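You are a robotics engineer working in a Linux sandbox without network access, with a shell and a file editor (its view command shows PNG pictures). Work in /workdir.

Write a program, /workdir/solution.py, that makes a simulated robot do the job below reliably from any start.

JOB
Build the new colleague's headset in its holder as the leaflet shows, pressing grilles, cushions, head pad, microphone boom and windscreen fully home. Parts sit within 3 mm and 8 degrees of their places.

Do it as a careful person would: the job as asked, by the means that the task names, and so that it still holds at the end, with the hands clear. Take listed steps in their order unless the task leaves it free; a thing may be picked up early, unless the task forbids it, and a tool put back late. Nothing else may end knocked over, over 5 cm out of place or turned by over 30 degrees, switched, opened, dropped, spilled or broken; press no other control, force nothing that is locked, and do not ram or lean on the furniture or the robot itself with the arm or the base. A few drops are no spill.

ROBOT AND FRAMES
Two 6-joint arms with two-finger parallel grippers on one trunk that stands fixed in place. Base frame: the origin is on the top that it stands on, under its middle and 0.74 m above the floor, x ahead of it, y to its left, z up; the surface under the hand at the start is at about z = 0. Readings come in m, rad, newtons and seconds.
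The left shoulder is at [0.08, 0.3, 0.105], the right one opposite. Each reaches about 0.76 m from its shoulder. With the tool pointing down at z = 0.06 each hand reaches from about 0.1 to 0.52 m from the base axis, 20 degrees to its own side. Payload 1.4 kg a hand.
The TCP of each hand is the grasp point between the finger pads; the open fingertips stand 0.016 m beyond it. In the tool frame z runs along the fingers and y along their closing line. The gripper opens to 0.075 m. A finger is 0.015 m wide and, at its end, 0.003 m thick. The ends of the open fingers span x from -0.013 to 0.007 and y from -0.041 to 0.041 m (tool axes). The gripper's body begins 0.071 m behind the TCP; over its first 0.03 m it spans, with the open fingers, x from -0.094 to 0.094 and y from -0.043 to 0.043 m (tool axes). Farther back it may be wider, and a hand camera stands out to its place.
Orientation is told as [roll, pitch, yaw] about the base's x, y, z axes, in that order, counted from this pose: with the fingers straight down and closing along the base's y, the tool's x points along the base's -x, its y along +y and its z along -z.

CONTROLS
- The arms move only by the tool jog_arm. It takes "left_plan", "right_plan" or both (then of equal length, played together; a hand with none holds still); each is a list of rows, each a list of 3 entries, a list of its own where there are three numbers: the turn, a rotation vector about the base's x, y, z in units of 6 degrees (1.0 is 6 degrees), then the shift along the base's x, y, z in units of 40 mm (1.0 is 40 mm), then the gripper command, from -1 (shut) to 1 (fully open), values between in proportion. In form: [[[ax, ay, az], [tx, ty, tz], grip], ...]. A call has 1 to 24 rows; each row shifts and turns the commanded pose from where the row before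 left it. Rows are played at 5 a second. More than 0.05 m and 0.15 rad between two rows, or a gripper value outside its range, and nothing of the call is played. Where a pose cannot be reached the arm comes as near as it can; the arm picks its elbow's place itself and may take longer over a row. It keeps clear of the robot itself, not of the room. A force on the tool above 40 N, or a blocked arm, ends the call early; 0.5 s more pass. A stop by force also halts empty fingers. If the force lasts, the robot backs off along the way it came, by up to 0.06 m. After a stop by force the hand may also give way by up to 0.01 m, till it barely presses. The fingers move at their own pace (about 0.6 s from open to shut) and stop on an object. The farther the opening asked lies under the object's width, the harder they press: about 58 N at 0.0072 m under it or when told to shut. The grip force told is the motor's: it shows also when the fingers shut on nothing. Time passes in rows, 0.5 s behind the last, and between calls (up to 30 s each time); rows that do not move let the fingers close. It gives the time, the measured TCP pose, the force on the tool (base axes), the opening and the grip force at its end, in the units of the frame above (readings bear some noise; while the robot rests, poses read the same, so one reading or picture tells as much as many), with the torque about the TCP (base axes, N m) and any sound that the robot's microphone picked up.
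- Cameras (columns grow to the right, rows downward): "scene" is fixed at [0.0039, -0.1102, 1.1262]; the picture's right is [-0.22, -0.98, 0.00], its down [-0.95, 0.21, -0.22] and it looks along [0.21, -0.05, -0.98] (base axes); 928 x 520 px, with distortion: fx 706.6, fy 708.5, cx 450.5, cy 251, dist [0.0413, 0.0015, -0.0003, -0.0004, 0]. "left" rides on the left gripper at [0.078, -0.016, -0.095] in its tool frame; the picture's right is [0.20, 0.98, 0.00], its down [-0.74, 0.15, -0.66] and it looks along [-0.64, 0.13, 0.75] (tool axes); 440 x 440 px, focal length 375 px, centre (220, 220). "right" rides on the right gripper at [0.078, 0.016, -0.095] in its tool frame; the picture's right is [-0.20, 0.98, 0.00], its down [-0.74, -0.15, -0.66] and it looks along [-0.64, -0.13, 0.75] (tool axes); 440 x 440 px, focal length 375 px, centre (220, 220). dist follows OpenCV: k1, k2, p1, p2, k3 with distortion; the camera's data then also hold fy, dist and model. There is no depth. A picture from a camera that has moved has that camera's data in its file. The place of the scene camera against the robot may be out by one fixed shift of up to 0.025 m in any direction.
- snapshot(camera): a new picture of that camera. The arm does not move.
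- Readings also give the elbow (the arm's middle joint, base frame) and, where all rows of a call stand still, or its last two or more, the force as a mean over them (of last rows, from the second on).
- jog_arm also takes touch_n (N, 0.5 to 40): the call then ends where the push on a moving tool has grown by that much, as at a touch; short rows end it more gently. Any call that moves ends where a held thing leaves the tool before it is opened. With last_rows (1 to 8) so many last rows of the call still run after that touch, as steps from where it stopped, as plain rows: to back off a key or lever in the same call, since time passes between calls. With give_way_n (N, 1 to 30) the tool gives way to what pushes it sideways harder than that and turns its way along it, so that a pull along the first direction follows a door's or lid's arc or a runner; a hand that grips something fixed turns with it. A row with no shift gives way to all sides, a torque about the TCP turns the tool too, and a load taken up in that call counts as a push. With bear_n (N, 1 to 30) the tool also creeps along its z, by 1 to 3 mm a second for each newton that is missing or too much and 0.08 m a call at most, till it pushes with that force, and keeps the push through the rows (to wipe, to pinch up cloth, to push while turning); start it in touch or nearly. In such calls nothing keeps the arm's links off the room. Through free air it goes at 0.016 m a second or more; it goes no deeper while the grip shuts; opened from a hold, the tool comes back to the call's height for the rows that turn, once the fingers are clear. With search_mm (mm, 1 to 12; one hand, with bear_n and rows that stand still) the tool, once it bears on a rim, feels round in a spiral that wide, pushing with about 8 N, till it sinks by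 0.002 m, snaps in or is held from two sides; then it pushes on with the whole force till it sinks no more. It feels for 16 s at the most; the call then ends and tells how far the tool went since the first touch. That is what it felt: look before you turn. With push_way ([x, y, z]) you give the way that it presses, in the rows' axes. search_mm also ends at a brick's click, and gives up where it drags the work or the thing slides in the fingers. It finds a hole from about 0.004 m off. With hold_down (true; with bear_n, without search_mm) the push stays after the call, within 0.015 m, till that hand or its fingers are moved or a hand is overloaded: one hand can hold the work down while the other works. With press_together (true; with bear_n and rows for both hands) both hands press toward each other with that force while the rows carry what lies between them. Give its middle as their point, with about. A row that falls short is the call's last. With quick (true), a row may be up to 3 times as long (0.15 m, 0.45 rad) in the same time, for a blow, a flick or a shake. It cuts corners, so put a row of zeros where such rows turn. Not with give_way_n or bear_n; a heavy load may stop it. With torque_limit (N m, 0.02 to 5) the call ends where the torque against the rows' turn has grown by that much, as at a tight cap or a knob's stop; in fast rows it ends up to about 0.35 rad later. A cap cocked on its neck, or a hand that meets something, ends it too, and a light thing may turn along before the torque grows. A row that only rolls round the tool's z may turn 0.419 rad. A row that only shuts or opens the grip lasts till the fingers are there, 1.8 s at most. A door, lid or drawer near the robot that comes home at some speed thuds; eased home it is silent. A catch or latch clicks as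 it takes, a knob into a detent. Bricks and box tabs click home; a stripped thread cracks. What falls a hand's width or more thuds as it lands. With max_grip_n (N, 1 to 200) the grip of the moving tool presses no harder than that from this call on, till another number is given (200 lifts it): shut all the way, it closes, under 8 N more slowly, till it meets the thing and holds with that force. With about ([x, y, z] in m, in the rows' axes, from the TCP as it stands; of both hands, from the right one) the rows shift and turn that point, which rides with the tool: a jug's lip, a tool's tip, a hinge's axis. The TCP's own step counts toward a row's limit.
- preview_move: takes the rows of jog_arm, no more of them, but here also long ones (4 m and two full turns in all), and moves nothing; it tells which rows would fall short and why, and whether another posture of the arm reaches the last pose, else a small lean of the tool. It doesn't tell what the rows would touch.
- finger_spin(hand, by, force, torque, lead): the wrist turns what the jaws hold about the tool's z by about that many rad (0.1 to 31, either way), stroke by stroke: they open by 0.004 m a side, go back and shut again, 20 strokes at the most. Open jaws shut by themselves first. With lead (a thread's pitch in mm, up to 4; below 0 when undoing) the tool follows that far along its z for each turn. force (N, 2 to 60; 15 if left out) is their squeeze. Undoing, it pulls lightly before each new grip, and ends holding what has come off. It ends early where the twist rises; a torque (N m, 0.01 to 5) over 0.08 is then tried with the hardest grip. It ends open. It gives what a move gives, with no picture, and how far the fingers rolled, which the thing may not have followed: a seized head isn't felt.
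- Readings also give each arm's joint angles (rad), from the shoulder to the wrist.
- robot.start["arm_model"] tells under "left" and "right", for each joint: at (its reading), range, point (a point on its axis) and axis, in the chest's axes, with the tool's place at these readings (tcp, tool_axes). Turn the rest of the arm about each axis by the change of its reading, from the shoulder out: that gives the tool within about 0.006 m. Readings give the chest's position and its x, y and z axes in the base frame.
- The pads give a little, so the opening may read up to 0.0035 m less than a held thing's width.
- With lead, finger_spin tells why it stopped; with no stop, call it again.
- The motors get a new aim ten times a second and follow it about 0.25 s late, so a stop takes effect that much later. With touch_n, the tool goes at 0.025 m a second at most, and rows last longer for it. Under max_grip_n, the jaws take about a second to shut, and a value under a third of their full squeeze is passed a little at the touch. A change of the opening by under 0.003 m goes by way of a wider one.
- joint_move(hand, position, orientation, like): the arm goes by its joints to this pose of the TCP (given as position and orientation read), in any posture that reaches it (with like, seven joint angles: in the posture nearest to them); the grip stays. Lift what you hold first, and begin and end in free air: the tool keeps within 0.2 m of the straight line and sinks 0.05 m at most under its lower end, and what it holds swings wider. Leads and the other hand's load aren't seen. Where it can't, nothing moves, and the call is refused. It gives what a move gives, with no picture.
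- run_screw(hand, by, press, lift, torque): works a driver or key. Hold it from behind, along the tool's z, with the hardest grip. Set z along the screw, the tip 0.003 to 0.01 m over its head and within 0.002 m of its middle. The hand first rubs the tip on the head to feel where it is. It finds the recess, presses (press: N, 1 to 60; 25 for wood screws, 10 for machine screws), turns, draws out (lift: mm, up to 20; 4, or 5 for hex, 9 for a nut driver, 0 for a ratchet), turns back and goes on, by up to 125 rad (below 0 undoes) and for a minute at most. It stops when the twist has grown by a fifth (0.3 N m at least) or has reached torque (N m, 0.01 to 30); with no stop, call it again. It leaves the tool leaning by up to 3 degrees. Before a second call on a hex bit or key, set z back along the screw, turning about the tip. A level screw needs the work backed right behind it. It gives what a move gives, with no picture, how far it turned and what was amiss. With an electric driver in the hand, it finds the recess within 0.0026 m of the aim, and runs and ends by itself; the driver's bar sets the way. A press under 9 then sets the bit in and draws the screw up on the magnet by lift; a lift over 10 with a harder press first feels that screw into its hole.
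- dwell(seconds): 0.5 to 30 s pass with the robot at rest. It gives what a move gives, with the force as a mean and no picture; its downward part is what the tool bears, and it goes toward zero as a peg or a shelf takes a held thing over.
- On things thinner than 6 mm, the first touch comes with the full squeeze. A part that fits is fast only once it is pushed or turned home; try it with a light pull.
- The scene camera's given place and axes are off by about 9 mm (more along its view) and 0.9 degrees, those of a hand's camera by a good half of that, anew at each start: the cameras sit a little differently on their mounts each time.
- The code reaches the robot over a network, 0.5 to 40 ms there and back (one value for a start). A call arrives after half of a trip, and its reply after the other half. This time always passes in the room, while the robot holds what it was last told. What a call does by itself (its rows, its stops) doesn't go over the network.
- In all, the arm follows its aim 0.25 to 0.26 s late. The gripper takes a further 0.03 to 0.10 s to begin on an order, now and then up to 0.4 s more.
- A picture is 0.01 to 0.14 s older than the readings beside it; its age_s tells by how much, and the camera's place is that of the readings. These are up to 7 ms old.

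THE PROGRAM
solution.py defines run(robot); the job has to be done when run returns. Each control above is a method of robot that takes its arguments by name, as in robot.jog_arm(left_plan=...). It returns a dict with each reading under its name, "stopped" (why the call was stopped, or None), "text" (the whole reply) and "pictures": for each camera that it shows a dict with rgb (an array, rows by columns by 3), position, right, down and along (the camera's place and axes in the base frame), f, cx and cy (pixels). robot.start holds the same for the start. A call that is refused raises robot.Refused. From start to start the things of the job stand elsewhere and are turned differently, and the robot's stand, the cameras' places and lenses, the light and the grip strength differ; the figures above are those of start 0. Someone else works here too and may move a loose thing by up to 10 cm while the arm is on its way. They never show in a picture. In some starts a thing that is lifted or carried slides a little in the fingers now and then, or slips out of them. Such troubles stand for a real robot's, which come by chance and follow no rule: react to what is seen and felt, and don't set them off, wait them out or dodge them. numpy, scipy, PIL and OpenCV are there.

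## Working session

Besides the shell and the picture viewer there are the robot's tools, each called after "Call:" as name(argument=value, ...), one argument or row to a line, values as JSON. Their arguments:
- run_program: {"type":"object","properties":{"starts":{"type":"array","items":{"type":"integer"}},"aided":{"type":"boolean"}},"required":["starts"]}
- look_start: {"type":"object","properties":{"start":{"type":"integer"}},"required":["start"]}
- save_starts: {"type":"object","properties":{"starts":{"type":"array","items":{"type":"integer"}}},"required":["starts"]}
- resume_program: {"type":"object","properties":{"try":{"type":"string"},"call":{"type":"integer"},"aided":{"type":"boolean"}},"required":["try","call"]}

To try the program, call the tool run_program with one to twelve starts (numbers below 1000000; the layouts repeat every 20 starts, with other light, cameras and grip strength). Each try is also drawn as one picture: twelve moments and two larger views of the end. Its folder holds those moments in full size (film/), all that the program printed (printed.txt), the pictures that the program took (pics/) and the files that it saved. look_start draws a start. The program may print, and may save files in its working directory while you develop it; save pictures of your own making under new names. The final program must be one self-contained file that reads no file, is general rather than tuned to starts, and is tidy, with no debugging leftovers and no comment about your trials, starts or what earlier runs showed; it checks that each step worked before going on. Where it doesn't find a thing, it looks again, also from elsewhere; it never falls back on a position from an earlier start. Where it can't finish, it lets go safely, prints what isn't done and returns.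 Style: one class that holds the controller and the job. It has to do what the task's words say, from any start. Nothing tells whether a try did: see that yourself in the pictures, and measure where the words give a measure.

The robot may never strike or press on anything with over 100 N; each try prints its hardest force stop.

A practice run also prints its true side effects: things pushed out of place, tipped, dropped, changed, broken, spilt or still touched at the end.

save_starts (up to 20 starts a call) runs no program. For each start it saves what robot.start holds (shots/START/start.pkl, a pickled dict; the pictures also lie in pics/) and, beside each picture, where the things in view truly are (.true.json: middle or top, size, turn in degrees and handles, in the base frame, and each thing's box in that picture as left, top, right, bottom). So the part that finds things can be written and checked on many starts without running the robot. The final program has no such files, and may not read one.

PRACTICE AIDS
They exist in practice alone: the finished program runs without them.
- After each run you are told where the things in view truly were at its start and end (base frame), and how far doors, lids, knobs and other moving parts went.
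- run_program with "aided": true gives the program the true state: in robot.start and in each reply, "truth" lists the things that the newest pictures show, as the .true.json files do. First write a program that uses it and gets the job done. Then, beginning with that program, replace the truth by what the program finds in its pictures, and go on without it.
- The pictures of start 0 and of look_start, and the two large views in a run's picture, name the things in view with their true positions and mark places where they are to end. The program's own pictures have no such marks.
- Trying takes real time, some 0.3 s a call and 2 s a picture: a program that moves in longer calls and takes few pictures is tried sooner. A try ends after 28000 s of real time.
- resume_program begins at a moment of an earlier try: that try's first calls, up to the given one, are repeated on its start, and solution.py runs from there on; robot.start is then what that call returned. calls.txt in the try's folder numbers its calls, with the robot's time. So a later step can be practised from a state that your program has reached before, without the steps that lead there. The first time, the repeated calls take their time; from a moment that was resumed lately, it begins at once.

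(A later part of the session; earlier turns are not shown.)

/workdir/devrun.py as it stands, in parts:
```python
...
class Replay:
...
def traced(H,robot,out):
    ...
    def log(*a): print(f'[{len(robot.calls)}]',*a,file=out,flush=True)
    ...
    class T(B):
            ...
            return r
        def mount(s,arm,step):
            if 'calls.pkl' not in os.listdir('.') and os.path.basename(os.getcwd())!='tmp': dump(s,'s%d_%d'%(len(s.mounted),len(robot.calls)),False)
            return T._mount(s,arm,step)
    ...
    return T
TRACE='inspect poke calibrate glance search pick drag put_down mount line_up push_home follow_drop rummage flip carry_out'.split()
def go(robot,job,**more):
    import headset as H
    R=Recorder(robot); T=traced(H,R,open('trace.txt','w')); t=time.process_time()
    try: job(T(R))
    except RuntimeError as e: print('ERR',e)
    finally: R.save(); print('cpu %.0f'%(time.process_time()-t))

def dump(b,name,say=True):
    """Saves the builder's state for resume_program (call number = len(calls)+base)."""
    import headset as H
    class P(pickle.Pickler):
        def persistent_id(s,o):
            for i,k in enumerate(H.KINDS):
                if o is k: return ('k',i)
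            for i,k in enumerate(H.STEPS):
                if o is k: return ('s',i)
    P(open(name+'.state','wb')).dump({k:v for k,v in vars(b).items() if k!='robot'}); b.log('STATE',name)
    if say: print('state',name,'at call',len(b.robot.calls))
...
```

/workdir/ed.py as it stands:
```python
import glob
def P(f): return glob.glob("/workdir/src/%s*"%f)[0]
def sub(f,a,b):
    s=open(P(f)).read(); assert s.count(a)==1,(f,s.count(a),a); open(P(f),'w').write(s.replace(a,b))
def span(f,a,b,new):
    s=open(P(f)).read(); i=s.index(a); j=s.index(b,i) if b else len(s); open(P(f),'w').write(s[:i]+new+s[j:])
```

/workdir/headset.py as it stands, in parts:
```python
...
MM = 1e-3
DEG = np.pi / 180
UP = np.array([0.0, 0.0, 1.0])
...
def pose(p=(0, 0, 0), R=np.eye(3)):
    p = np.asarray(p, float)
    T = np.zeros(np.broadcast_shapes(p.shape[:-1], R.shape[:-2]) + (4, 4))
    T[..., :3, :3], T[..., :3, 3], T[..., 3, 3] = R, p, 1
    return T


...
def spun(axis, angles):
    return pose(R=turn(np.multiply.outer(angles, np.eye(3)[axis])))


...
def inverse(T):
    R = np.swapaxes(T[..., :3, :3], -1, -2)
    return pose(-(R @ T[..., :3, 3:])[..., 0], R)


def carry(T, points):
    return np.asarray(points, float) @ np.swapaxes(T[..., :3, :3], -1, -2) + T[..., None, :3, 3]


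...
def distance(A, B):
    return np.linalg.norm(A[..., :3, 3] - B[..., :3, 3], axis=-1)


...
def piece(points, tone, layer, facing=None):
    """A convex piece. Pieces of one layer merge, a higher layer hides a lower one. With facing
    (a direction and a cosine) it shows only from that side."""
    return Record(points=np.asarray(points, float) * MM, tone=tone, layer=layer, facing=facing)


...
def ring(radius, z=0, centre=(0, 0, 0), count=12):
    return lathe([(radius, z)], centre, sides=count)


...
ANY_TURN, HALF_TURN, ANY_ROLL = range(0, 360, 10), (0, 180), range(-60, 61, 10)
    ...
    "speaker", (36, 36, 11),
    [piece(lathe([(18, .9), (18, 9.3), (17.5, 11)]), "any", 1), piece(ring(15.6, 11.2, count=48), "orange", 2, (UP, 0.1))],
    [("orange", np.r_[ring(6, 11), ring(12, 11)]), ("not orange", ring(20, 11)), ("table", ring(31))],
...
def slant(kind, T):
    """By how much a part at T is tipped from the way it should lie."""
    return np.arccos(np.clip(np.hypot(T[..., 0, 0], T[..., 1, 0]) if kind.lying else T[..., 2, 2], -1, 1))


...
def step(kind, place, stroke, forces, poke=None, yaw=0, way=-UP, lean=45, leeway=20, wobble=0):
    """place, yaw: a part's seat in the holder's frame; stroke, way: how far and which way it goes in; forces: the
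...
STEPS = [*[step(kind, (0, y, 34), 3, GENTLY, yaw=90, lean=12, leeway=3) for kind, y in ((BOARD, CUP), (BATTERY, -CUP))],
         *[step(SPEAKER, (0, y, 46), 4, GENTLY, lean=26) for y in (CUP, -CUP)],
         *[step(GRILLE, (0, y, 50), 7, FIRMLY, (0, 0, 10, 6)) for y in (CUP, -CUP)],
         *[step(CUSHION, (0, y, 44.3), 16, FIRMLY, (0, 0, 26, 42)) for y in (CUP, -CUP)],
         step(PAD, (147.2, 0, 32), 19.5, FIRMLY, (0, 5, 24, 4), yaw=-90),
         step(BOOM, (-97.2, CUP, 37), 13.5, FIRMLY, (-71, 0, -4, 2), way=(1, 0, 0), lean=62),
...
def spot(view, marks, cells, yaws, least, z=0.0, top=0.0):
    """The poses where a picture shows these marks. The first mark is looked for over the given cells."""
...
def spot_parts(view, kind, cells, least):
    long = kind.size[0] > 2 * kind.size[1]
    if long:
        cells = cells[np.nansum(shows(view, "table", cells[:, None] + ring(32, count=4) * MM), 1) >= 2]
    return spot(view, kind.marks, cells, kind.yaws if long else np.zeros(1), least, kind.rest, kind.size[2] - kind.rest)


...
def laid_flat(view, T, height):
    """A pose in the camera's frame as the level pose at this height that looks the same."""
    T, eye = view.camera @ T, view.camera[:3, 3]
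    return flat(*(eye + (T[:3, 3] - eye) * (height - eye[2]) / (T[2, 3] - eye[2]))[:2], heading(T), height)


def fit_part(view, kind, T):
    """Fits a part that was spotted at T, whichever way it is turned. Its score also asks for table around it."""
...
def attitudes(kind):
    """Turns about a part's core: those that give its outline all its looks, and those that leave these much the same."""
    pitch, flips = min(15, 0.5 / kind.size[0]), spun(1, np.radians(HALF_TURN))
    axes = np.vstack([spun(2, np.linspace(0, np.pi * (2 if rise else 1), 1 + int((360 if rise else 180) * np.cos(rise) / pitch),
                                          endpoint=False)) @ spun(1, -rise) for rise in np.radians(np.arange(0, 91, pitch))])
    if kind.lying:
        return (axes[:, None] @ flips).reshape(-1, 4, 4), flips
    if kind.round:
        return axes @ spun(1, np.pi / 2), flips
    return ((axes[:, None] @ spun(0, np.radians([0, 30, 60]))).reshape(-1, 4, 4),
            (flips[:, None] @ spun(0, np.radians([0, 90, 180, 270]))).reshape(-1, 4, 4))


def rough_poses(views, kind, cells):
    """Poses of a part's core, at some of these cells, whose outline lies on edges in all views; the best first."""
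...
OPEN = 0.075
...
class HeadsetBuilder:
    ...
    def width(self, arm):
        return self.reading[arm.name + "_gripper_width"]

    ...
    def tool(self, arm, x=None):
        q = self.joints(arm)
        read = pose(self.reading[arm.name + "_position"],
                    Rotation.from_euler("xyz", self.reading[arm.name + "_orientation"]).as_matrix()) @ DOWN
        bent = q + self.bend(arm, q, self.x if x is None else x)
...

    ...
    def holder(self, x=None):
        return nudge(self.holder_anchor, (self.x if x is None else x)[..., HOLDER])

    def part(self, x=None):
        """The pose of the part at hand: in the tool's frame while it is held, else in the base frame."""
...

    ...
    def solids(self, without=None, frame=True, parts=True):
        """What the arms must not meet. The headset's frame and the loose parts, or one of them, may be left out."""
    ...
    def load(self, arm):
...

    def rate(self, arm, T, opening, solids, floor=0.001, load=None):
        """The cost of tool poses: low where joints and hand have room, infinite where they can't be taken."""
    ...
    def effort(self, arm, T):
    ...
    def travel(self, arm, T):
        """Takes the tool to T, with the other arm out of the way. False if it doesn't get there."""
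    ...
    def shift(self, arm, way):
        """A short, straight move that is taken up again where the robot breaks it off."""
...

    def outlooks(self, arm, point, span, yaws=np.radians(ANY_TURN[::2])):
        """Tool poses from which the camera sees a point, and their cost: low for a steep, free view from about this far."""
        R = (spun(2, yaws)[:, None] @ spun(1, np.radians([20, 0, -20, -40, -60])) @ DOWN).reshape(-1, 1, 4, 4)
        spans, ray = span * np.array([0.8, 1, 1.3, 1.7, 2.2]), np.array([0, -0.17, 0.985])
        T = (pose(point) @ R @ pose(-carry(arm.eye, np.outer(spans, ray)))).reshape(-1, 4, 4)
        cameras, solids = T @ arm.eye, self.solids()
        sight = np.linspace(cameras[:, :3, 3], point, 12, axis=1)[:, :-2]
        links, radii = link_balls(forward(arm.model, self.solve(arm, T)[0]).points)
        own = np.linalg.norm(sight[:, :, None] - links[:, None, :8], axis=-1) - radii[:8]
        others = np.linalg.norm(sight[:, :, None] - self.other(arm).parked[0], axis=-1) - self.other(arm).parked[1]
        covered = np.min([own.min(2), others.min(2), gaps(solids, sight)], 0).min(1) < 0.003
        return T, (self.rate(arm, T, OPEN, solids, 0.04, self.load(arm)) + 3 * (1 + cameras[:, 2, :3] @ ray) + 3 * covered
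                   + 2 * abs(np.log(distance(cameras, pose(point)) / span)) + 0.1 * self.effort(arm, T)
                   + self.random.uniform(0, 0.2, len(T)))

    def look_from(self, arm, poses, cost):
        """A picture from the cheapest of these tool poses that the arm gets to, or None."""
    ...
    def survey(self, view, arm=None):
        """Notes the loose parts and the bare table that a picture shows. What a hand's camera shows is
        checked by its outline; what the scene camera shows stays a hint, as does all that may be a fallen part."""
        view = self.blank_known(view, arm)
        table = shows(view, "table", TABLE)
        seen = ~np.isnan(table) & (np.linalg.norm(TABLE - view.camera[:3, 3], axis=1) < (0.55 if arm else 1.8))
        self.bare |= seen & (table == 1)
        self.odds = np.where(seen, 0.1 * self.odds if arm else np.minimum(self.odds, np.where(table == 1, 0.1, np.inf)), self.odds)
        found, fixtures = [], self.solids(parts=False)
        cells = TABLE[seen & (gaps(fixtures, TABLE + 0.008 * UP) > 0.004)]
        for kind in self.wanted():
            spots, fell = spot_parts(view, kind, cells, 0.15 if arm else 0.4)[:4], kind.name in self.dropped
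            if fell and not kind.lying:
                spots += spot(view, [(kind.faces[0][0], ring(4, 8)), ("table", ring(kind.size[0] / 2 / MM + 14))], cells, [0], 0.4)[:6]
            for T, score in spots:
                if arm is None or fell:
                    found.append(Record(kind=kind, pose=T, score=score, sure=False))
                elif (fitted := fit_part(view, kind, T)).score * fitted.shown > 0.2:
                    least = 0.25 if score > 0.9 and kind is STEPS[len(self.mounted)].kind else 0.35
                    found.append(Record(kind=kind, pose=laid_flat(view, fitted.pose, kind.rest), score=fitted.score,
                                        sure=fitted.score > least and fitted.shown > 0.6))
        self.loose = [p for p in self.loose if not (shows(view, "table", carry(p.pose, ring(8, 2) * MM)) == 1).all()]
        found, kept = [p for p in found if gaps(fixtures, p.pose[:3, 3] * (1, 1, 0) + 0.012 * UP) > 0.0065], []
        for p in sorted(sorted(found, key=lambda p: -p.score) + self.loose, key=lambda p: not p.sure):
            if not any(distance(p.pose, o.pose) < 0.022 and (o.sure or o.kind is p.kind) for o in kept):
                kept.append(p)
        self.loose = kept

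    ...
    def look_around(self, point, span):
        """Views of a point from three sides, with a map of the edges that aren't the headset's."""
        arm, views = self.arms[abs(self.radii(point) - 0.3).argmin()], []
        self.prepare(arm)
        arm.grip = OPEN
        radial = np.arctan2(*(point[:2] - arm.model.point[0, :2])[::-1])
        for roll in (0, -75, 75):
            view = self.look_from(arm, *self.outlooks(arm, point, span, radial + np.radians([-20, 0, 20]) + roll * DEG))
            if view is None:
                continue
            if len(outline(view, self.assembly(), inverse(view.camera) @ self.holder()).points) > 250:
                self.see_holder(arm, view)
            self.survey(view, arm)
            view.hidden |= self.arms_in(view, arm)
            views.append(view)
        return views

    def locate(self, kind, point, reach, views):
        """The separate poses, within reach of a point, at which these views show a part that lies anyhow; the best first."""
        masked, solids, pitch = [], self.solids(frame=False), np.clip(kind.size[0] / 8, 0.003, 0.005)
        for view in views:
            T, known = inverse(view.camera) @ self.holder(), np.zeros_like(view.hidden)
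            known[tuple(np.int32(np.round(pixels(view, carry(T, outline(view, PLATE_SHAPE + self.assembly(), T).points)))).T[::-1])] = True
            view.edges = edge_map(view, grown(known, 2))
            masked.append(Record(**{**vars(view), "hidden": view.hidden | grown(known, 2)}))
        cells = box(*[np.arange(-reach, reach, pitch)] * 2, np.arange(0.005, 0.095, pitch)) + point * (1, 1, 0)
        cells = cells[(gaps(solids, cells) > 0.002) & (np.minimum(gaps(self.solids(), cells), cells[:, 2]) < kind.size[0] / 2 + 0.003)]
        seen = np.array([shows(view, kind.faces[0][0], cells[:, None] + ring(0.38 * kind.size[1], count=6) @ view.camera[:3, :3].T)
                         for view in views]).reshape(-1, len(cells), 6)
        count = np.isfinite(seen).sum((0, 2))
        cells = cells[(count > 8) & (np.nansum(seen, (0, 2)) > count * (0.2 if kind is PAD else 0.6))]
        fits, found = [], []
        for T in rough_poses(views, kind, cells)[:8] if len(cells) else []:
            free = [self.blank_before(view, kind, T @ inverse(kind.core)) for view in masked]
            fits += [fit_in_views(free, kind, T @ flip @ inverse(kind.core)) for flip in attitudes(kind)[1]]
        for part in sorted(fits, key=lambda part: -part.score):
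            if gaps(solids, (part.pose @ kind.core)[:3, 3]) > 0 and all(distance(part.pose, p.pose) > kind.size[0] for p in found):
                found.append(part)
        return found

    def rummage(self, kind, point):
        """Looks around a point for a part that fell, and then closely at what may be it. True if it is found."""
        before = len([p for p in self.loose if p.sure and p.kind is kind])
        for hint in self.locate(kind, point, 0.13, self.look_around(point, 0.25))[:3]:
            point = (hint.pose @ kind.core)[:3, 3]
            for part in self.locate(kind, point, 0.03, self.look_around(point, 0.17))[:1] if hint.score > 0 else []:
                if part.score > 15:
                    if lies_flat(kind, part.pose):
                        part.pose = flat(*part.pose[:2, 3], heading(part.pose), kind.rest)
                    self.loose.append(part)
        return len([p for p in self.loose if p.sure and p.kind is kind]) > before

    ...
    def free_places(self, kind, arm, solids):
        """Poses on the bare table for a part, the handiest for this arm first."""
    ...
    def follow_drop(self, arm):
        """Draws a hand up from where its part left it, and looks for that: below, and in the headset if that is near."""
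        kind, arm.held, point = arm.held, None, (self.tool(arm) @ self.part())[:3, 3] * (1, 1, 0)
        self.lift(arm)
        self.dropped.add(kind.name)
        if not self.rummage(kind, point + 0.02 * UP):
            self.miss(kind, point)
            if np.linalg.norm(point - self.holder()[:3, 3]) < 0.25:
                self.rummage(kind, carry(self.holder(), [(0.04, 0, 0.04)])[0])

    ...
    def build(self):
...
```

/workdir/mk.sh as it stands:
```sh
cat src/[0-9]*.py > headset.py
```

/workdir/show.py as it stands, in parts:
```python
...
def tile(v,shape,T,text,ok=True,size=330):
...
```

View /workdir/v/a.png

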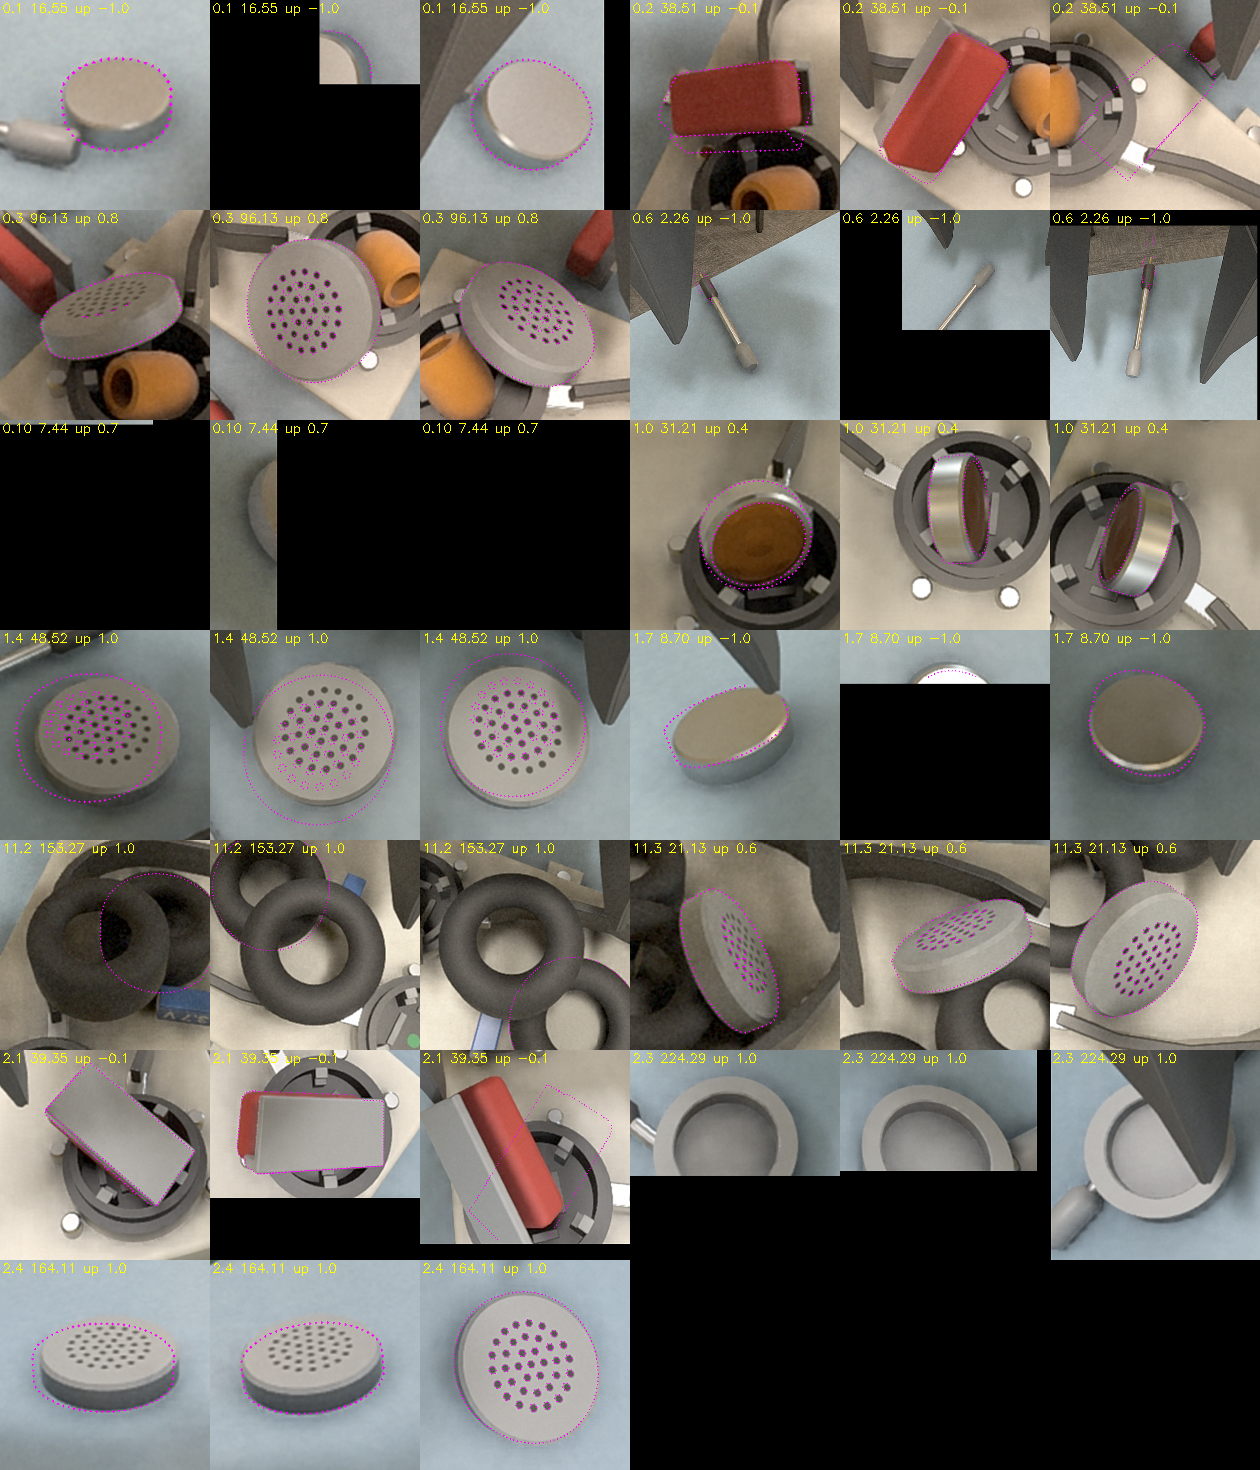

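```bash
cd /workdir && python3 - <<'E'
from ed import *
sub('2','''piece(ring(15.6, 11.2, count=48), "orange", 2, (UP, 0.1))],''','''piece(ring(15.6, 11.2, count=48), "orange", 2, (UP, 0.1)),
     piece(ring(17.2, count=48), "any", 2, (-UP, 0.1))],''')
sub('3','''        return axes @ spun(1, np.pi / 2), flips
''','''        return axes @ spun(1, np.pi / 2), (flips[:, None] @ spun(2, kind.yaws)).reshape(-1, 4, 4)
''')
span('5','''            spots, fell = spot_parts''','''        self.loose = [p for p in self.loose if not (shows''','''            fell = kind.name in self.dropped
            for T, score in spot_parts(view, kind, cells, 0.15 if arm else 0.4)[:4]:
                if arm is None:
                    found.append(Record(kind=kind, pose=T, score=score, sure=False))
                elif (fitted := fit_part(view, kind, T)).score * fitted.shown > 0.2:
                    least = 0.25 if score > 0.9 and kind is STEPS[len(self.mounted)].kind else 0.35
                    found.append(Record(kind=kind, pose=laid_flat(view, fitted.pose, kind.rest), score=fitted.score,
                                        sure=fitted.score > least and fitted.shown > 0.6 and not fell))
            blob = [(kind.faces[0][0], ring(4, 8)), ("table", ring(kind.size[0] / 2 / MM + 14))]
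            for T, score in spot(view, blob, cells, [0], 0.4)[:6] if fell else []:
                found.append(Record(kind=kind, pose=T, score=0.2 * score, sure=False))
''')
sub('5','''    def outlooks(self, arm, point, span, yaws=np.radians(ANY_TURN[::2])):''','''    def outlooks(self, arm, point, span, yaws=np.radians(ANY_TURN[::2]), floor=0.04):''')
sub('5','''self.rate(arm, T, OPEN, solids, 0.04, self.load(arm))''','''self.rate(arm, T, OPEN, solids, floor, self.load(arm))''')
sub('6','''        """Views of a point from three sides, with a map of the edges that aren't the headset's."""''','''        """Views of a point from three sides, with the fingers well above what may lie there."""''')
sub('6','''            view = self.look_from(arm, *self.outlooks(arm, point, span, radial + np.radians([-20, 0, 20]) + roll * DEG))
''','''            view = self.look_from(arm, *self.outlooks(arm, point, span, radial + np.radians([-20, 0, 20]) + roll * DEG, point[2] + 0.06))
''')
sub('6','''        fits, found = [], []
        for T in rough_poses(views, kind, cells)[:8] if len(cells) else []:
''','''        hints, fits, found = [p.pose @ kind.core for p in self.loose if p.kind is kind and not p.sure], [], []
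        for T in [T for T in hints if distance(T, pose(point)) < reach] + (rough_poses(views, kind, cells)[:8] if len(cells) else []):
''')
sub('6','self.look_around(point, 0.17)','self.look_around(point, 0.19)')
sub('6','self.rummage(kind, point + 0.02 * UP)','self.rummage(kind, point + 0.04 * UP)')
s=open('devrun.py').read()
s=s.replace("rummage flip carry_out","rummage salvage carry_out")
s=s.replace("        def mount(s,arm,step):","""        def locate(s,kind,point,reach,views):
            F=B.locate(s,kind,point,reach,views); Hh=H.inverse(s.holder())
            log('  LOCATE',kind.name,reach,len(views),*['| %.0f %s slant %.0f'%(f.score,((Hh@f.pose@kind.middle)[:3,3]*1000).round(),H.slant(kind,f.pose)/H.DEG) for f in F[:3]]); return F
        def plan_salvage(s,part):
            if os.path.basename(os.getcwd())!='tmp': dump(s,'v%d_%d'%(len(s.mounted),len(robot.calls)),False)
            p=B.plan_salvage(s,part)
            log('  SALVAGE cost %.2f'%p.cost,*([p.arm.name,'w %.0f open %.0f tilt %.0f'%(p.width*1000,p.opening*1000,np.arccos(-(part.pose@p.grip)[2,2])/H.DEG)] if np.isfinite(p.cost) else [])); return p
        def let_go(s,arm,opening):
            if arm.held is not None: log('  LETGO slant %.0f'%(H.slant(arm.held,s.tool(arm)@s.part())/H.DEG),'w %.1f'%(s.width(arm)*1000))
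            else: log('  LETGO empty w %.1f'%(s.width(arm)*1000))
            return B.let_go(s,arm,opening)
        def mount(s,arm,step):""")
open('devrun.py','w').write(s)
E
sh mk.sh; cat > inject.py <<'E'
"""Dev only: builds the headset but lets chosen parts fall first."""
from devrun import *
from headset import *
def toss(b,arm,step,rng,on):
    kind=step.kind; H=b.holder(); G=inverse(b.part())
    if on:
        seat=step.seat[:3,3]*(1,1,0)*(1 if not kind.lying else 0)+(0,.05*kind.lying,0)
        P=carry(H,[seat+np.r_[rng.normal(0,.018,2),.078+.012*kind.lying]])[0]; tilts=np.radians([0])
    else:
        P=b.free_places(kind,arm,b.solids())[0][:3,3]+.05*UP; tilts=np.radians([100,-100,80,-80,65,-65])
    T=(pose(P)@spun(2,np.radians(np.arange(0,360,15)))[:,None]@spun(1,tilts)@G).reshape(-1,4,4)
    c=b.rate(arm,T,kind.wide,b.solids(),.002,b.load(arm))+np.tile(np.arange(len(tilts))//2,24)*2+.1*b.effort(arm,T)
    if not(np.isfinite(c.min()) and b.travel(arm,T[c.argmin()])): return
    arm.held=None; arm.grip=kind.wide
    b.shift(arm,np.r_[rng.normal(0,.008,2),.005]); arm.held=kind
    b.log('TOSS',kind.name,'on' if on else 'table'); dump(b,'t%d_%d'%(len(b.mounted),len(b.robot.calls)),False)
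    raise InterruptedError(arm)
def job(b,which=range(11),parity=0):
    rng=np.random.default_rng(int(abs(b.robot.start['left_joint angles'][1])*1e6)); done=set(); mount=b.mount
    def faulty(arm,step):
        i=len(b.mounted)
        if i in which and i not in done:
            done.add(i); toss(b,arm,step,rng,(i+parity)%2)
        return mount(arm,step)
    b.mount=faulty
    b.build()
E
python3 - <<'E'
s=open('/workdir/devrun.py').read()
s=s.replace("if k!='robot'}","if k not in ('robot','mount')}")
open('/workdir/devrun.py','w').write(s)
E
cat > solution.py <<'E'
import sys; sys.path.insert(0,'/workdir')
from inject import *
def run(robot): go(robot,lambda b: job(b,parity=int(robot.start['left_joint angles'][1]*1000)%2))
E
python3 -c "
import pickle
for i in (0,1,2,11,15,18): print(i,int(pickle.load(open('shots/%d/start.pkl'%i,'rb'))['left_joint angles'][1]*1000)%2)"; (python3 loc.py 0 speaker grille > /tmp/loc0.txt 2>&1 &); python3 loc.py 1 speaker grille > /tmp/loc1.txt 2>&1; sleep 10; sort -k2,2 -s /tmp/loc0.txt /tmp/loc1.txt
```

```text
0 0
1 0
2 0
11 0
15 0
18 0
0.10 grille  t6 | 7 err 274 up 0.69 | 2 err 227 up -0.70
11.3 grille ON t23 | 21 err 6 up 0.58 | -56 err 63 up -0.98
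2.3 grille  t10 | 227 err 148 up 1.00 | 52 err 4 up -0.98
0.3 grille ON t15 | 207 err 3 up 0.81 | 10 err 78 up 0.01
1.4 grille  t12 | 433 err 5 up 1.00 | -55 err 85 up -0.90
2.4 grille  t8 | 166 err 1 up 1.00
0.4 speaker  t2 | 97 err 6 up 1.00
1.7 speaker  t2 | 22 err 6 up -1.00 | -34 err 138 up -0.83
11.9 speaker  t1 | 70 err 9 up 1.00
2.7 speaker  t1 | 60 err 7 up 0.90
0.1 speaker ON t7 | 30 err 4 up -1.00 | 2 err 170 up 0.44
1.0 speaker ON t7 | 26 err 8 up 0.35 | 3 err 89 up -0.24
11.8 speaker  t2 | 77 err 8 up 1.00
2.8 speaker  t2 | 34 err 548 up -0.75 | -1 err 392 up -0.25 | -4 err 400 up -0.65
```

```bash
cd /workdir && cat > solution.py <<'E'
import sys,os; sys.path.insert(0,'/workdir')
from inject import *
def run(robot): go(robot,lambda b: job(b,parity=int(os.getcwd()[-1])%2))
E
```

```text
(no output)
```

Call:
run_program(
  starts=[1,2],
)

```text
start 1: the program ran to its end; ended at 909 s after 547 calls; force stops 0; side effects: none; picture: runs/040_start1/film.png
truly, at the start (base frame, m): radio board middle [0.369, 0.24, 0.006], turned -172.0 degrees; headset battery middle [0.117, -0.436, 0.006], turned -67.0 degrees; speaker middle [0.105, -0.049, 0.006], turned -25.0 degrees; speaker middle [0.382, -0.357, 0.006], turned -172.0 degrees; speaker grille middle [0.326, 0.024, 0.005], turned 168.0 degrees; ear cushion middle [0.534, 0.11, 0.013], turned 172.0 degrees; speaker grille middle [0.181, -0.111, 0.005], turned -117.0 degrees; ear cushion middle [0.555, -0.494, 0.013], turned -7.0 degrees; head pad middle [0.214, -0.294, 0.012], turned 150.0 degrees; microphone boom middle [0.269, 0.148, 0.006], turned -2.0 degrees; foam windscreen middle [0.239, -0.469, 0.011], turned -7.0 degrees; headset frame middle [0.334, -0.15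, 0.041], turned -90.0 degrees; leaflet middle [0.573, -0.183, 0.133], turned -88.0 degrees
truly, at the end (base frame, m): headset battery middle [0.281, -0.2, 0.04], turned 89.0 degrees; speaker middle [0.105, -0.049, 0.006], turned -25.0 degrees; speaker middle [0.281, -0.101, 0.052], turned -57.0 degrees; speaker grille middle [0.326, 0.024, 0.005], turned 168.0 degrees; ear cushion middle [0.534, 0.11, 0.013], turned 172.0 degrees; speaker grille middle [0.179, -0.117, 0.005], turned -117.0 degrees; ear cushion middle [0.555, -0.494, 0.013], turned -7.0 degrees; head pad middle [0.214, -0.294, 0.012], turned 150.0 degrees; microphone boom middle [0.269, 0.148, 0.006], turned -2.0 degrees; foam windscreen middle [0.239, -0.469, 0.011], turned -7.0 degrees; headset frame middle [0.335, -0.15, 0.041], turned -90.0 degrees
Stopped: no speaker was found within reach. Not mounted: speaker, grille, grille, cushion, cushion, head pad, microphone boom, windscreen
cpu 172

start 2: the program ran to its end; ended at 2153 s after 1356 calls; force stops 0; side effects: none; picture: runs/040_start2/film.png
truly, at the start (base frame, m): radio board middle [0.455, 0.187, 0.006], turned -35.0 degrees; headset battery middle [0.392, -0.28, 0.006], turned 0.0 degrees; speaker middle [0.31, 0.039, 0.006], turned 45.0 degrees; speaker middle [0.083, -0.499, 0.006], turned -40.0 degrees; speaker grille middle [0.44, 0.078, 0.005], turned -23.0 degrees; ear cushion middle [0.181, 0.213, 0.013], turned 101.0 degrees; speaker grille middle [0.159, -0.099, 0.005], turned 78.0 degrees; ear cushion middle [0.314, -0.351, 0.013], turned -40.0 degrees; head pad middle [0.262, -0.572, 0.012], turned -179.0 degrees; microphone boom middle [0.291, 0.22, 0.006], turned 26.0 degrees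; foam windscreen middle [0.411, -0.539, 0.011], turned 0.0 degrees; leaflet middle [0.573, -0.284, 0.133], turned -91.0 degrees; headset frame middle [0.334, -0.15, 0.041], turned -90.0 degrees
truly, at the end (base frame, m): speaker grille middle [0.279, -0.2, 0.055], turned -111.0 degrees; ear cushion middle [0.281, -0.1, 0.057], turned -78.0 degrees; speaker grille middle [0.281, -0.1, 0.055], turned -11.0 degrees; ear cushion middle [0.279, -0.2, 0.057], turned -62.0 degrees; head pad middle [0.428, -0.153, 0.044], turned -91.0 degrees; microphone boom middle [0.184, -0.097, 0.036], turned 91.0 degrees; foam windscreen middle [0.123, -0.094, 0.035], turned -93.0 degrees; headset frame middle [0.334, -0.151, 0.041], turned -91.0 degrees
cpu 348
```

```bash
cd /workdir; cat > rs.sh <<'E'
grep -E "TOSS|DROP|LOCATE|SALVAGE|LETGO|BACK False|CHECK False|PLAY CUT|< (pick|mount) False|> (rummage|drag|search|poke)" runs/$1/trace.txt | sed -e 's/  */ /g; s/\. / /g; s/\.\]/]/g; s/LOCATE [a-z ]*/L /' | awk -v a=${2:-0} -v z=${3:-99999} '{n=substr($1,2)+0} n>=a&&n<=z' | cut -c1-150
E
sh rs.sh 040_start1; echo; sh rs.sh 040_start2
```

```text
[97] < mount False
[98] PLAY CUT None [('left hand out of reach, approached as far as the arm can', 'row 2 (row 2: joint 4 at its end (1 is at the shoulder); short by 0.
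[99] PLAY CUT None [('left hand out of reach, approached as far as the arm can', 'row 2 (row 2: joint 4 at its end (1 is at the shoulder); short by 0.
[100] PLAY CUT None [('left hand out of reach, approached as far as the arm can', 'row 2 (row 2: joint 4 at its end (1 is at the shoulder); short by 0
[106] LETGO slant 1 w 10.9
[118] < pick False
[209] LETGO slant 1 w 12.1
[262] TOSS speaker on
[263] > rummage speaker
[273] L 0.13 3 | 108 [-92 75 4] slant 2 | 4 [ 36 173 13] slant 132
[284] L 0.03 3 | 72 [-92 76 5] slant 2 | 3 [-106 45 17] slant 129
[298] L 0.03 3 | -1 [ 48 170 14] slant 118
[346] > rummage speaker
[346] L 0.13 0 | 0 [-75 391 6] slant 0 | 0 [-188 374 6] slant 0 | 0 [-206 291 6] slant 0
[346] > rummage speaker
[356] L 0.13 3 | 7 [-109 39 13] slant 132 | -12 [-183 100 23] slant 33 | -21 [-241 -80 5] slant 178
[367] L 0.03 3 | 6 [-110 41 14] slant 133
[367] > search 
[374] > rummage speaker
[374] L 0.13 0 | 0 [-238 -76 6] slant 0
[374] > rummage speaker
[385] L 0.13 3
[385] > search 
[392] > rummage speaker
[392] L 0.13 0 | 0 [-237 406 6] slant 0 | 0 [-205 426 6] slant 0 | 0 [-205 506 6] slant 0
[392] > rummage speaker
[392] L 0.13 0 | 0 [-225 370 6] slant 0 | 0 [-237 406 6] slant 0 | 0 [-205 426 6] slant 0
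[392] > search 
[399] > rummage speaker
[399] L 0.13 0 | 0 [-238 526 6] slant 0 | 0 [-301 609 6] slant 0 | 0 [-192 608 6] slant 0
[399] > rummage speaker
[399] L 0.13 0 | 0 [-221 372 6] slant 0 | 0 [-203 464 6] slant 0
[399] > search 
[405] > rummage speaker
[405] L 0.13 0 | 0 [-234 -225 6] slant 0
[405] > rummage speaker
[405] L 0.13 0 | 0 [-238 -91 6] slant 0 | 0 [-204 -86 6] slant 180
[405] > search 
[410] > rummage speaker
[414] L 0.13 1 | -14 [-249 -94 6] slant 180 | -18 [-206 -76 6] slant 179
[414] > rummage speaker
[414] L 0.13 0 | 0 [-234 -225 6] slant 0 | 0 [-106 -207 6] slant 0
[414] > search 
[419] > rummage speaker
[419] L 0.13 0 | 0 [-238 -78 6] slant 0 | 0 [-207 -100 6] slant 0
[419] > rummage speaker
[419] L 0.13 0 | 0 [-238 -78 6] slant 0
[419] > search 
[423] > rummage speaker
[423] L 0.13 0 | 0 [-237 -87 6] slant 0 | 0 [-201 -91 6] slant 0
[423] > rummage speaker
[423] L 0.13 0 | 0 [-224 370 6] slant 0 | 0 [-203 464 6] slant 0
[423] > search 
[427] > rummage speaker
[427] L 0.13 0 | 0 [-239 -85 6] slant 0 | 0 [-201 -89 6] slant 0
[427] > rummage speaker
[427] L 0.13 0 | 0 [-225 369 6] slant 0 | 0 [-203 464 6] slant 0
[427] > search 
[432] > rummage speaker
[432] L 0.13 0 | 0 [-237 -85 6] slant 0 | 0 [-200 -92 6] slant 0
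[432] > rummage speaker
[432] L 0.13 0 | 0 [-237 -85 6] slant 0
[432] > search 
[440] > rummage speaker
[440] L 0.13 0 | 0 [-222 371 6] slant 0 | 0 [-205 506 6] slant 0 | 0 [-203 464 6] slant 0
[440] > rummage speaker
[440] L 0.13 0 | 0 [-205 506 6] slant 0 | 0 [-203 464 6] slant 0
[440] > search 
[445] > rummage speaker
[445] L 0.13 0 | 0 [-206 399 6] slant 0 | 0 [-161 614 6] slant 0 | 0 [-205 506 6] slant 0
[445] > rummage speaker
[445] L 0.13 0 | 0 [-234 -78 6] slant 0 | 0 [-197 -68 6] slant 0
[445] > search 
[450] > rummage speaker
[450] L 0.13 0 | 0 [-221 372 6] slant 0
[450] > rummage speaker
[458] L 0.13 2 | -3 [ 283 -264 63] slant 32 | -3 [ 300 -337 6] slant 66 | -24 [ 203 -258 7] slant 174
[458] > search 
[462] > rummage speaker
[474] L 0.13 3 | -5 [ 41 170 11] slant 118 | -27 [-48 69 5] slant 179 | -39 [ 89 109 8] slant 177
[474] > rummage speaker
[474] L 0.13 0 | 0 [-225 370 6] slant 0
[474] > search 
[480] > rummage speaker
[480] L 0.13 0 | 0 [-225 369 6] slant 0
[480] > rummage speaker
[487] L 0.13 2 | -3 [-110 27 14] slant 117 | -4 [-264 106 91] slant 91 | -5 [-306 207 23] slant 89
[487] > search 
[494] > rummage speaker
[494] L 0.13 0 | 0 [-233 -74 6] slant 0
[494] > rummage speaker
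[494] L 0.13 0 | 0 [-221 372 6] slant 0 | 0 [-200 462 6] slant 0
[494] > search 
[499] > rummage speaker
[499] L 0.13 0 | 0 [-222 371 6] slant 0 | 0 [-240 529 6] slant 0 | 0 [-194 545 6] slant 0
[499] > rummage speaker
[499] L 0.13 0 | 0 [-236 -78 6] slant 0
[499] > search 
[505] > rummage speaker
[505] L 0.13 0 | 0 [-236 -72 6] slant 0 | 0 [-197 -111 6] slant 0 | 0 [-197 -56 6] slant 0
[505] > rummage speaker
[505] L 0.13 0 | 0 [-222 371 6] slant 0 | 0 [-240 529 6] slant 0 | 0 [-194 545 6] slant 0
[505] > search 
[512] > rummage speaker
[512] L 0.13 0 | 0 [-239 -102 6] slant 0 | 0 [-229 -65 6] slant 0 | 0 [-247 -192 6] slant 0
[512] > rummage speaker
[512] L 0.13 0 | 0 [-240 529 6] slant 0 | 0 [-194 545 6] slant 0 | 0 [-254 466 6] slant 0
[512] > search 
[518] > rummage speaker
[518] L 0.13 0 | 0 [-236 -72 6] slant 0 | 0 [-247 -192 6] slant 0 | 0 [-249 -149 6] slant 0
[518] > rummage speaker
[518] L 0.13 0 | 0 [-222 372 6] slant 0 | 0 [-254 466 6] slant 0 | 0 [-195 495 6] slant 0
[518] > search 
[523] > rummage speaker
[523] L 0.13 0 | 0 [-236 -92 6] slant 0 | 0 [-205 -64 6] slant 0 | 0 [-249 -149 6] slant 0
[523] > rummage speaker
[523] L 0.13 0 | 0 [-223 372 6] slant 0 | 0 [-254 466 6] slant 0 | 0 [-195 495 6] slant 0
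[523] > search 
[530] > rummage speaker
[530] L 0.13 0 | 0 [-224 369 6] slant 0 | 0 [-254 466 6] slant 0 | 0 [-195 495 6] slant 0
[530] > rummage speaker
[530] L 0.13 0 | 0 [-239 -85 6] slant 0 | 0 [-201 -88 6] slant 0 | 0 [-249 -149 6] slant 0
[530] > search 
[534] > rummage speaker
[539] L 0.13 1 | 0 [-254 466 6] slant 0 | 0 [-301 609 6] slant 0 | -4 [-87 607 7] slant 6
[539] > rummage speaker
[539] L 0.13 0 | 0 [-202 477 6] slant 0 | 0 [-224 369 6] slant 0 | 0 [-254 466 6] slant 0
[539] > search 
[545] > rummage speaker
[545] L 0.13 0 | 0 [-226 370 6] slant 0 | 0 [-225 526 6] slant 0 | 0 [-202 477 6] slant 0

[57] TOSS radio board table
[58] > rummage radio board
[69] L 0.13 3 | 54 [-165 147 3] slant 1
[78] L 0.03 2 | 38 [-167 148 4] slant 2
[102] LETGO slant 0 w 10.9
[104] > rummage radio board
[114] L 0.13 3 | 50 [-82 199 5] slant 0
[124] L 0.03 3 | 52 [-82 199 6] slant 0
[130] < pick False
[130] > rummage radio board
[144] L 0.13 3 | 72 [-142 165 6] slant 1
[155] L 0.03 3 | 58 [-142 166 5] slant 0
[226] TOSS battery on
[227] > rummage battery
[237] L 0.13 3 | 18 [-99 24 9] slant 90
[247] L 0.03 3 | 38 [-99 24 7] slant 88
[247] SALVAGE cost 0.81 right w 25 open 39 tilt 36
[256] > rummage battery
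[266] L 0.13 3 | 44 [-99 24 7] slant 88
[277] L 0.03 3 | 42 [-99 24 7] slant 92
[277] SALVAGE cost 1.47 right w 25 open 39 tilt 18
[302] LETGO slant 39 w 24.0
[304] > rummage battery
[318] L 0.13 3 | 41 [-123 176 5] slant 1
[328] L 0.03 3 | 36 [-123 176 5] slant 2
[390] TOSS speaker table
[391] > rummage speaker
[402] L 0.13 3 | 36 [-162 174 5] slant 3
[412] L 0.03 2 | 41 [-159 174 4] slant 8
[457] > rummage speaker
[468] L 0.13 3 | 113 [-202 -350 6] slant 1 | -21 [-235 -233 6] slant 179
[479] L 0.03 3 | 97 [-202 -350 6] slant 1
[497] TOSS speaker on
[498] > rummage speaker
[508] L 0.13 3 | 129 [-81 -54 4] slant 0 | -28 [-51 32 5] slant 178 | -44 [-52 -5 6] slant 179
[519] L 0.03 3 | 112 [-81 -54 3] slant 1
[574] TOSS grille table
[575] > rummage grille
[589] L 0.13 3 | 278 [-141 166 5] slant 0
[599] L 0.03 3 | 327 [-142 166 5] slant 0
[657] TOSS grille on
[658] > rummage grille
[668] L 0.13 3 | 201 [ 2 -80 50] slant 41 | -41 [-44 44 5] slant 177
[679] L 0.03 3 | 80 [ 2 -80 50] slant 41
[679] SALVAGE cost -0.68 right w 51 open 65 tilt 5
[700] LETGO slant 5 w 49.9
[702] > rummage grille
[716] L 0.13 3 | 325 [-123 179 5] slant 0
[727] L 0.03 3 | 323 [-124 179 5] slant 0
[792] TOSS cushion table
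[793] > rummage cushion
[804] L 0.13 3 | 185 [-87 76 13] slant 179
[815] L 0.03 3 | 256 [-87 76 14] slant 179
[815] SALVAGE cost 2.70 left w 58 open 72 tilt 42
[842] LETGO slant 91 w 57.0
[884] > rummage cushion
[894] L 0.13 3 | 177 [-51 197 29] slant 93 | -2 [-8 80 67] slant 101
[905] L 0.03 3 | 168 [-51 197 29] slant 93
[905] SALVAGE cost -0.41 right w 58 open 72 tilt 42
[931] LETGO slant 10 w 56.6
[933] > rummage cushion
[947] L 0.13 3 | 190 [-132 182 13] slant 0
[958] L 0.03 3 | 190 [-132 182 13] slant 0
[978] TOSS cushion on
[979] > rummage cushion
[989] L 0.13 3 | 120 [ -8 -52 68] slant 23 | -26 [-43 48 13] slant 1 | -48 [-45 -66 13] slant 2
[1000] L 0.03 3 | 76 [ -7 -51 67] slant 23
[1000] SALVAGE cost -0.64 right w 58 open 72 tilt 6
[1027] LETGO slant 1 w 56.6
[1029] > rummage cushion
[1043] L 0.13 3 | 189 [-76 200 14] slant 1
[1054] L 0.03 3 | 191 [-77 199 14] slant 1
[1170] TOSS microphone boom on
[1171] PLAY CUT None [('left hand out of reach, approached as far as the arm can', 'row 1 (row 1: joint 4 at its end (1 is at the shoulder); short by 
[1172] PLAY CUT None [('left hand out of reach, approached as far as the arm can', 'row 1 (row 1: joint 4 at its end (1 is at the shoulder); short by 
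[1173] PLAY CUT None [('left hand out of reach, approached as far as the arm can', 'row 1 (row 1: joint 4 at its end (1 is at the shoulder); short by 
[1173] > rummage microphone boom
[1186] L 0.13 3 | 81 [-73 90 5] slant 1 | -24 [ 16 -54 49] slant 52
[1196] L 0.03 3 | 33 [-73 90 7] slant 3
[1196] > drag microphone boom
[1216] > rummage microphone boom
[1226] L 0.13 3 | 125 [-82 155 4] slant 0
[1237] L 0.03 3 | 101 [-82 155 4] slant 0
[1288] < pick False
[1348] BACK False stayed 0.08 came 0.21 moved 1.3 w 26.6
```

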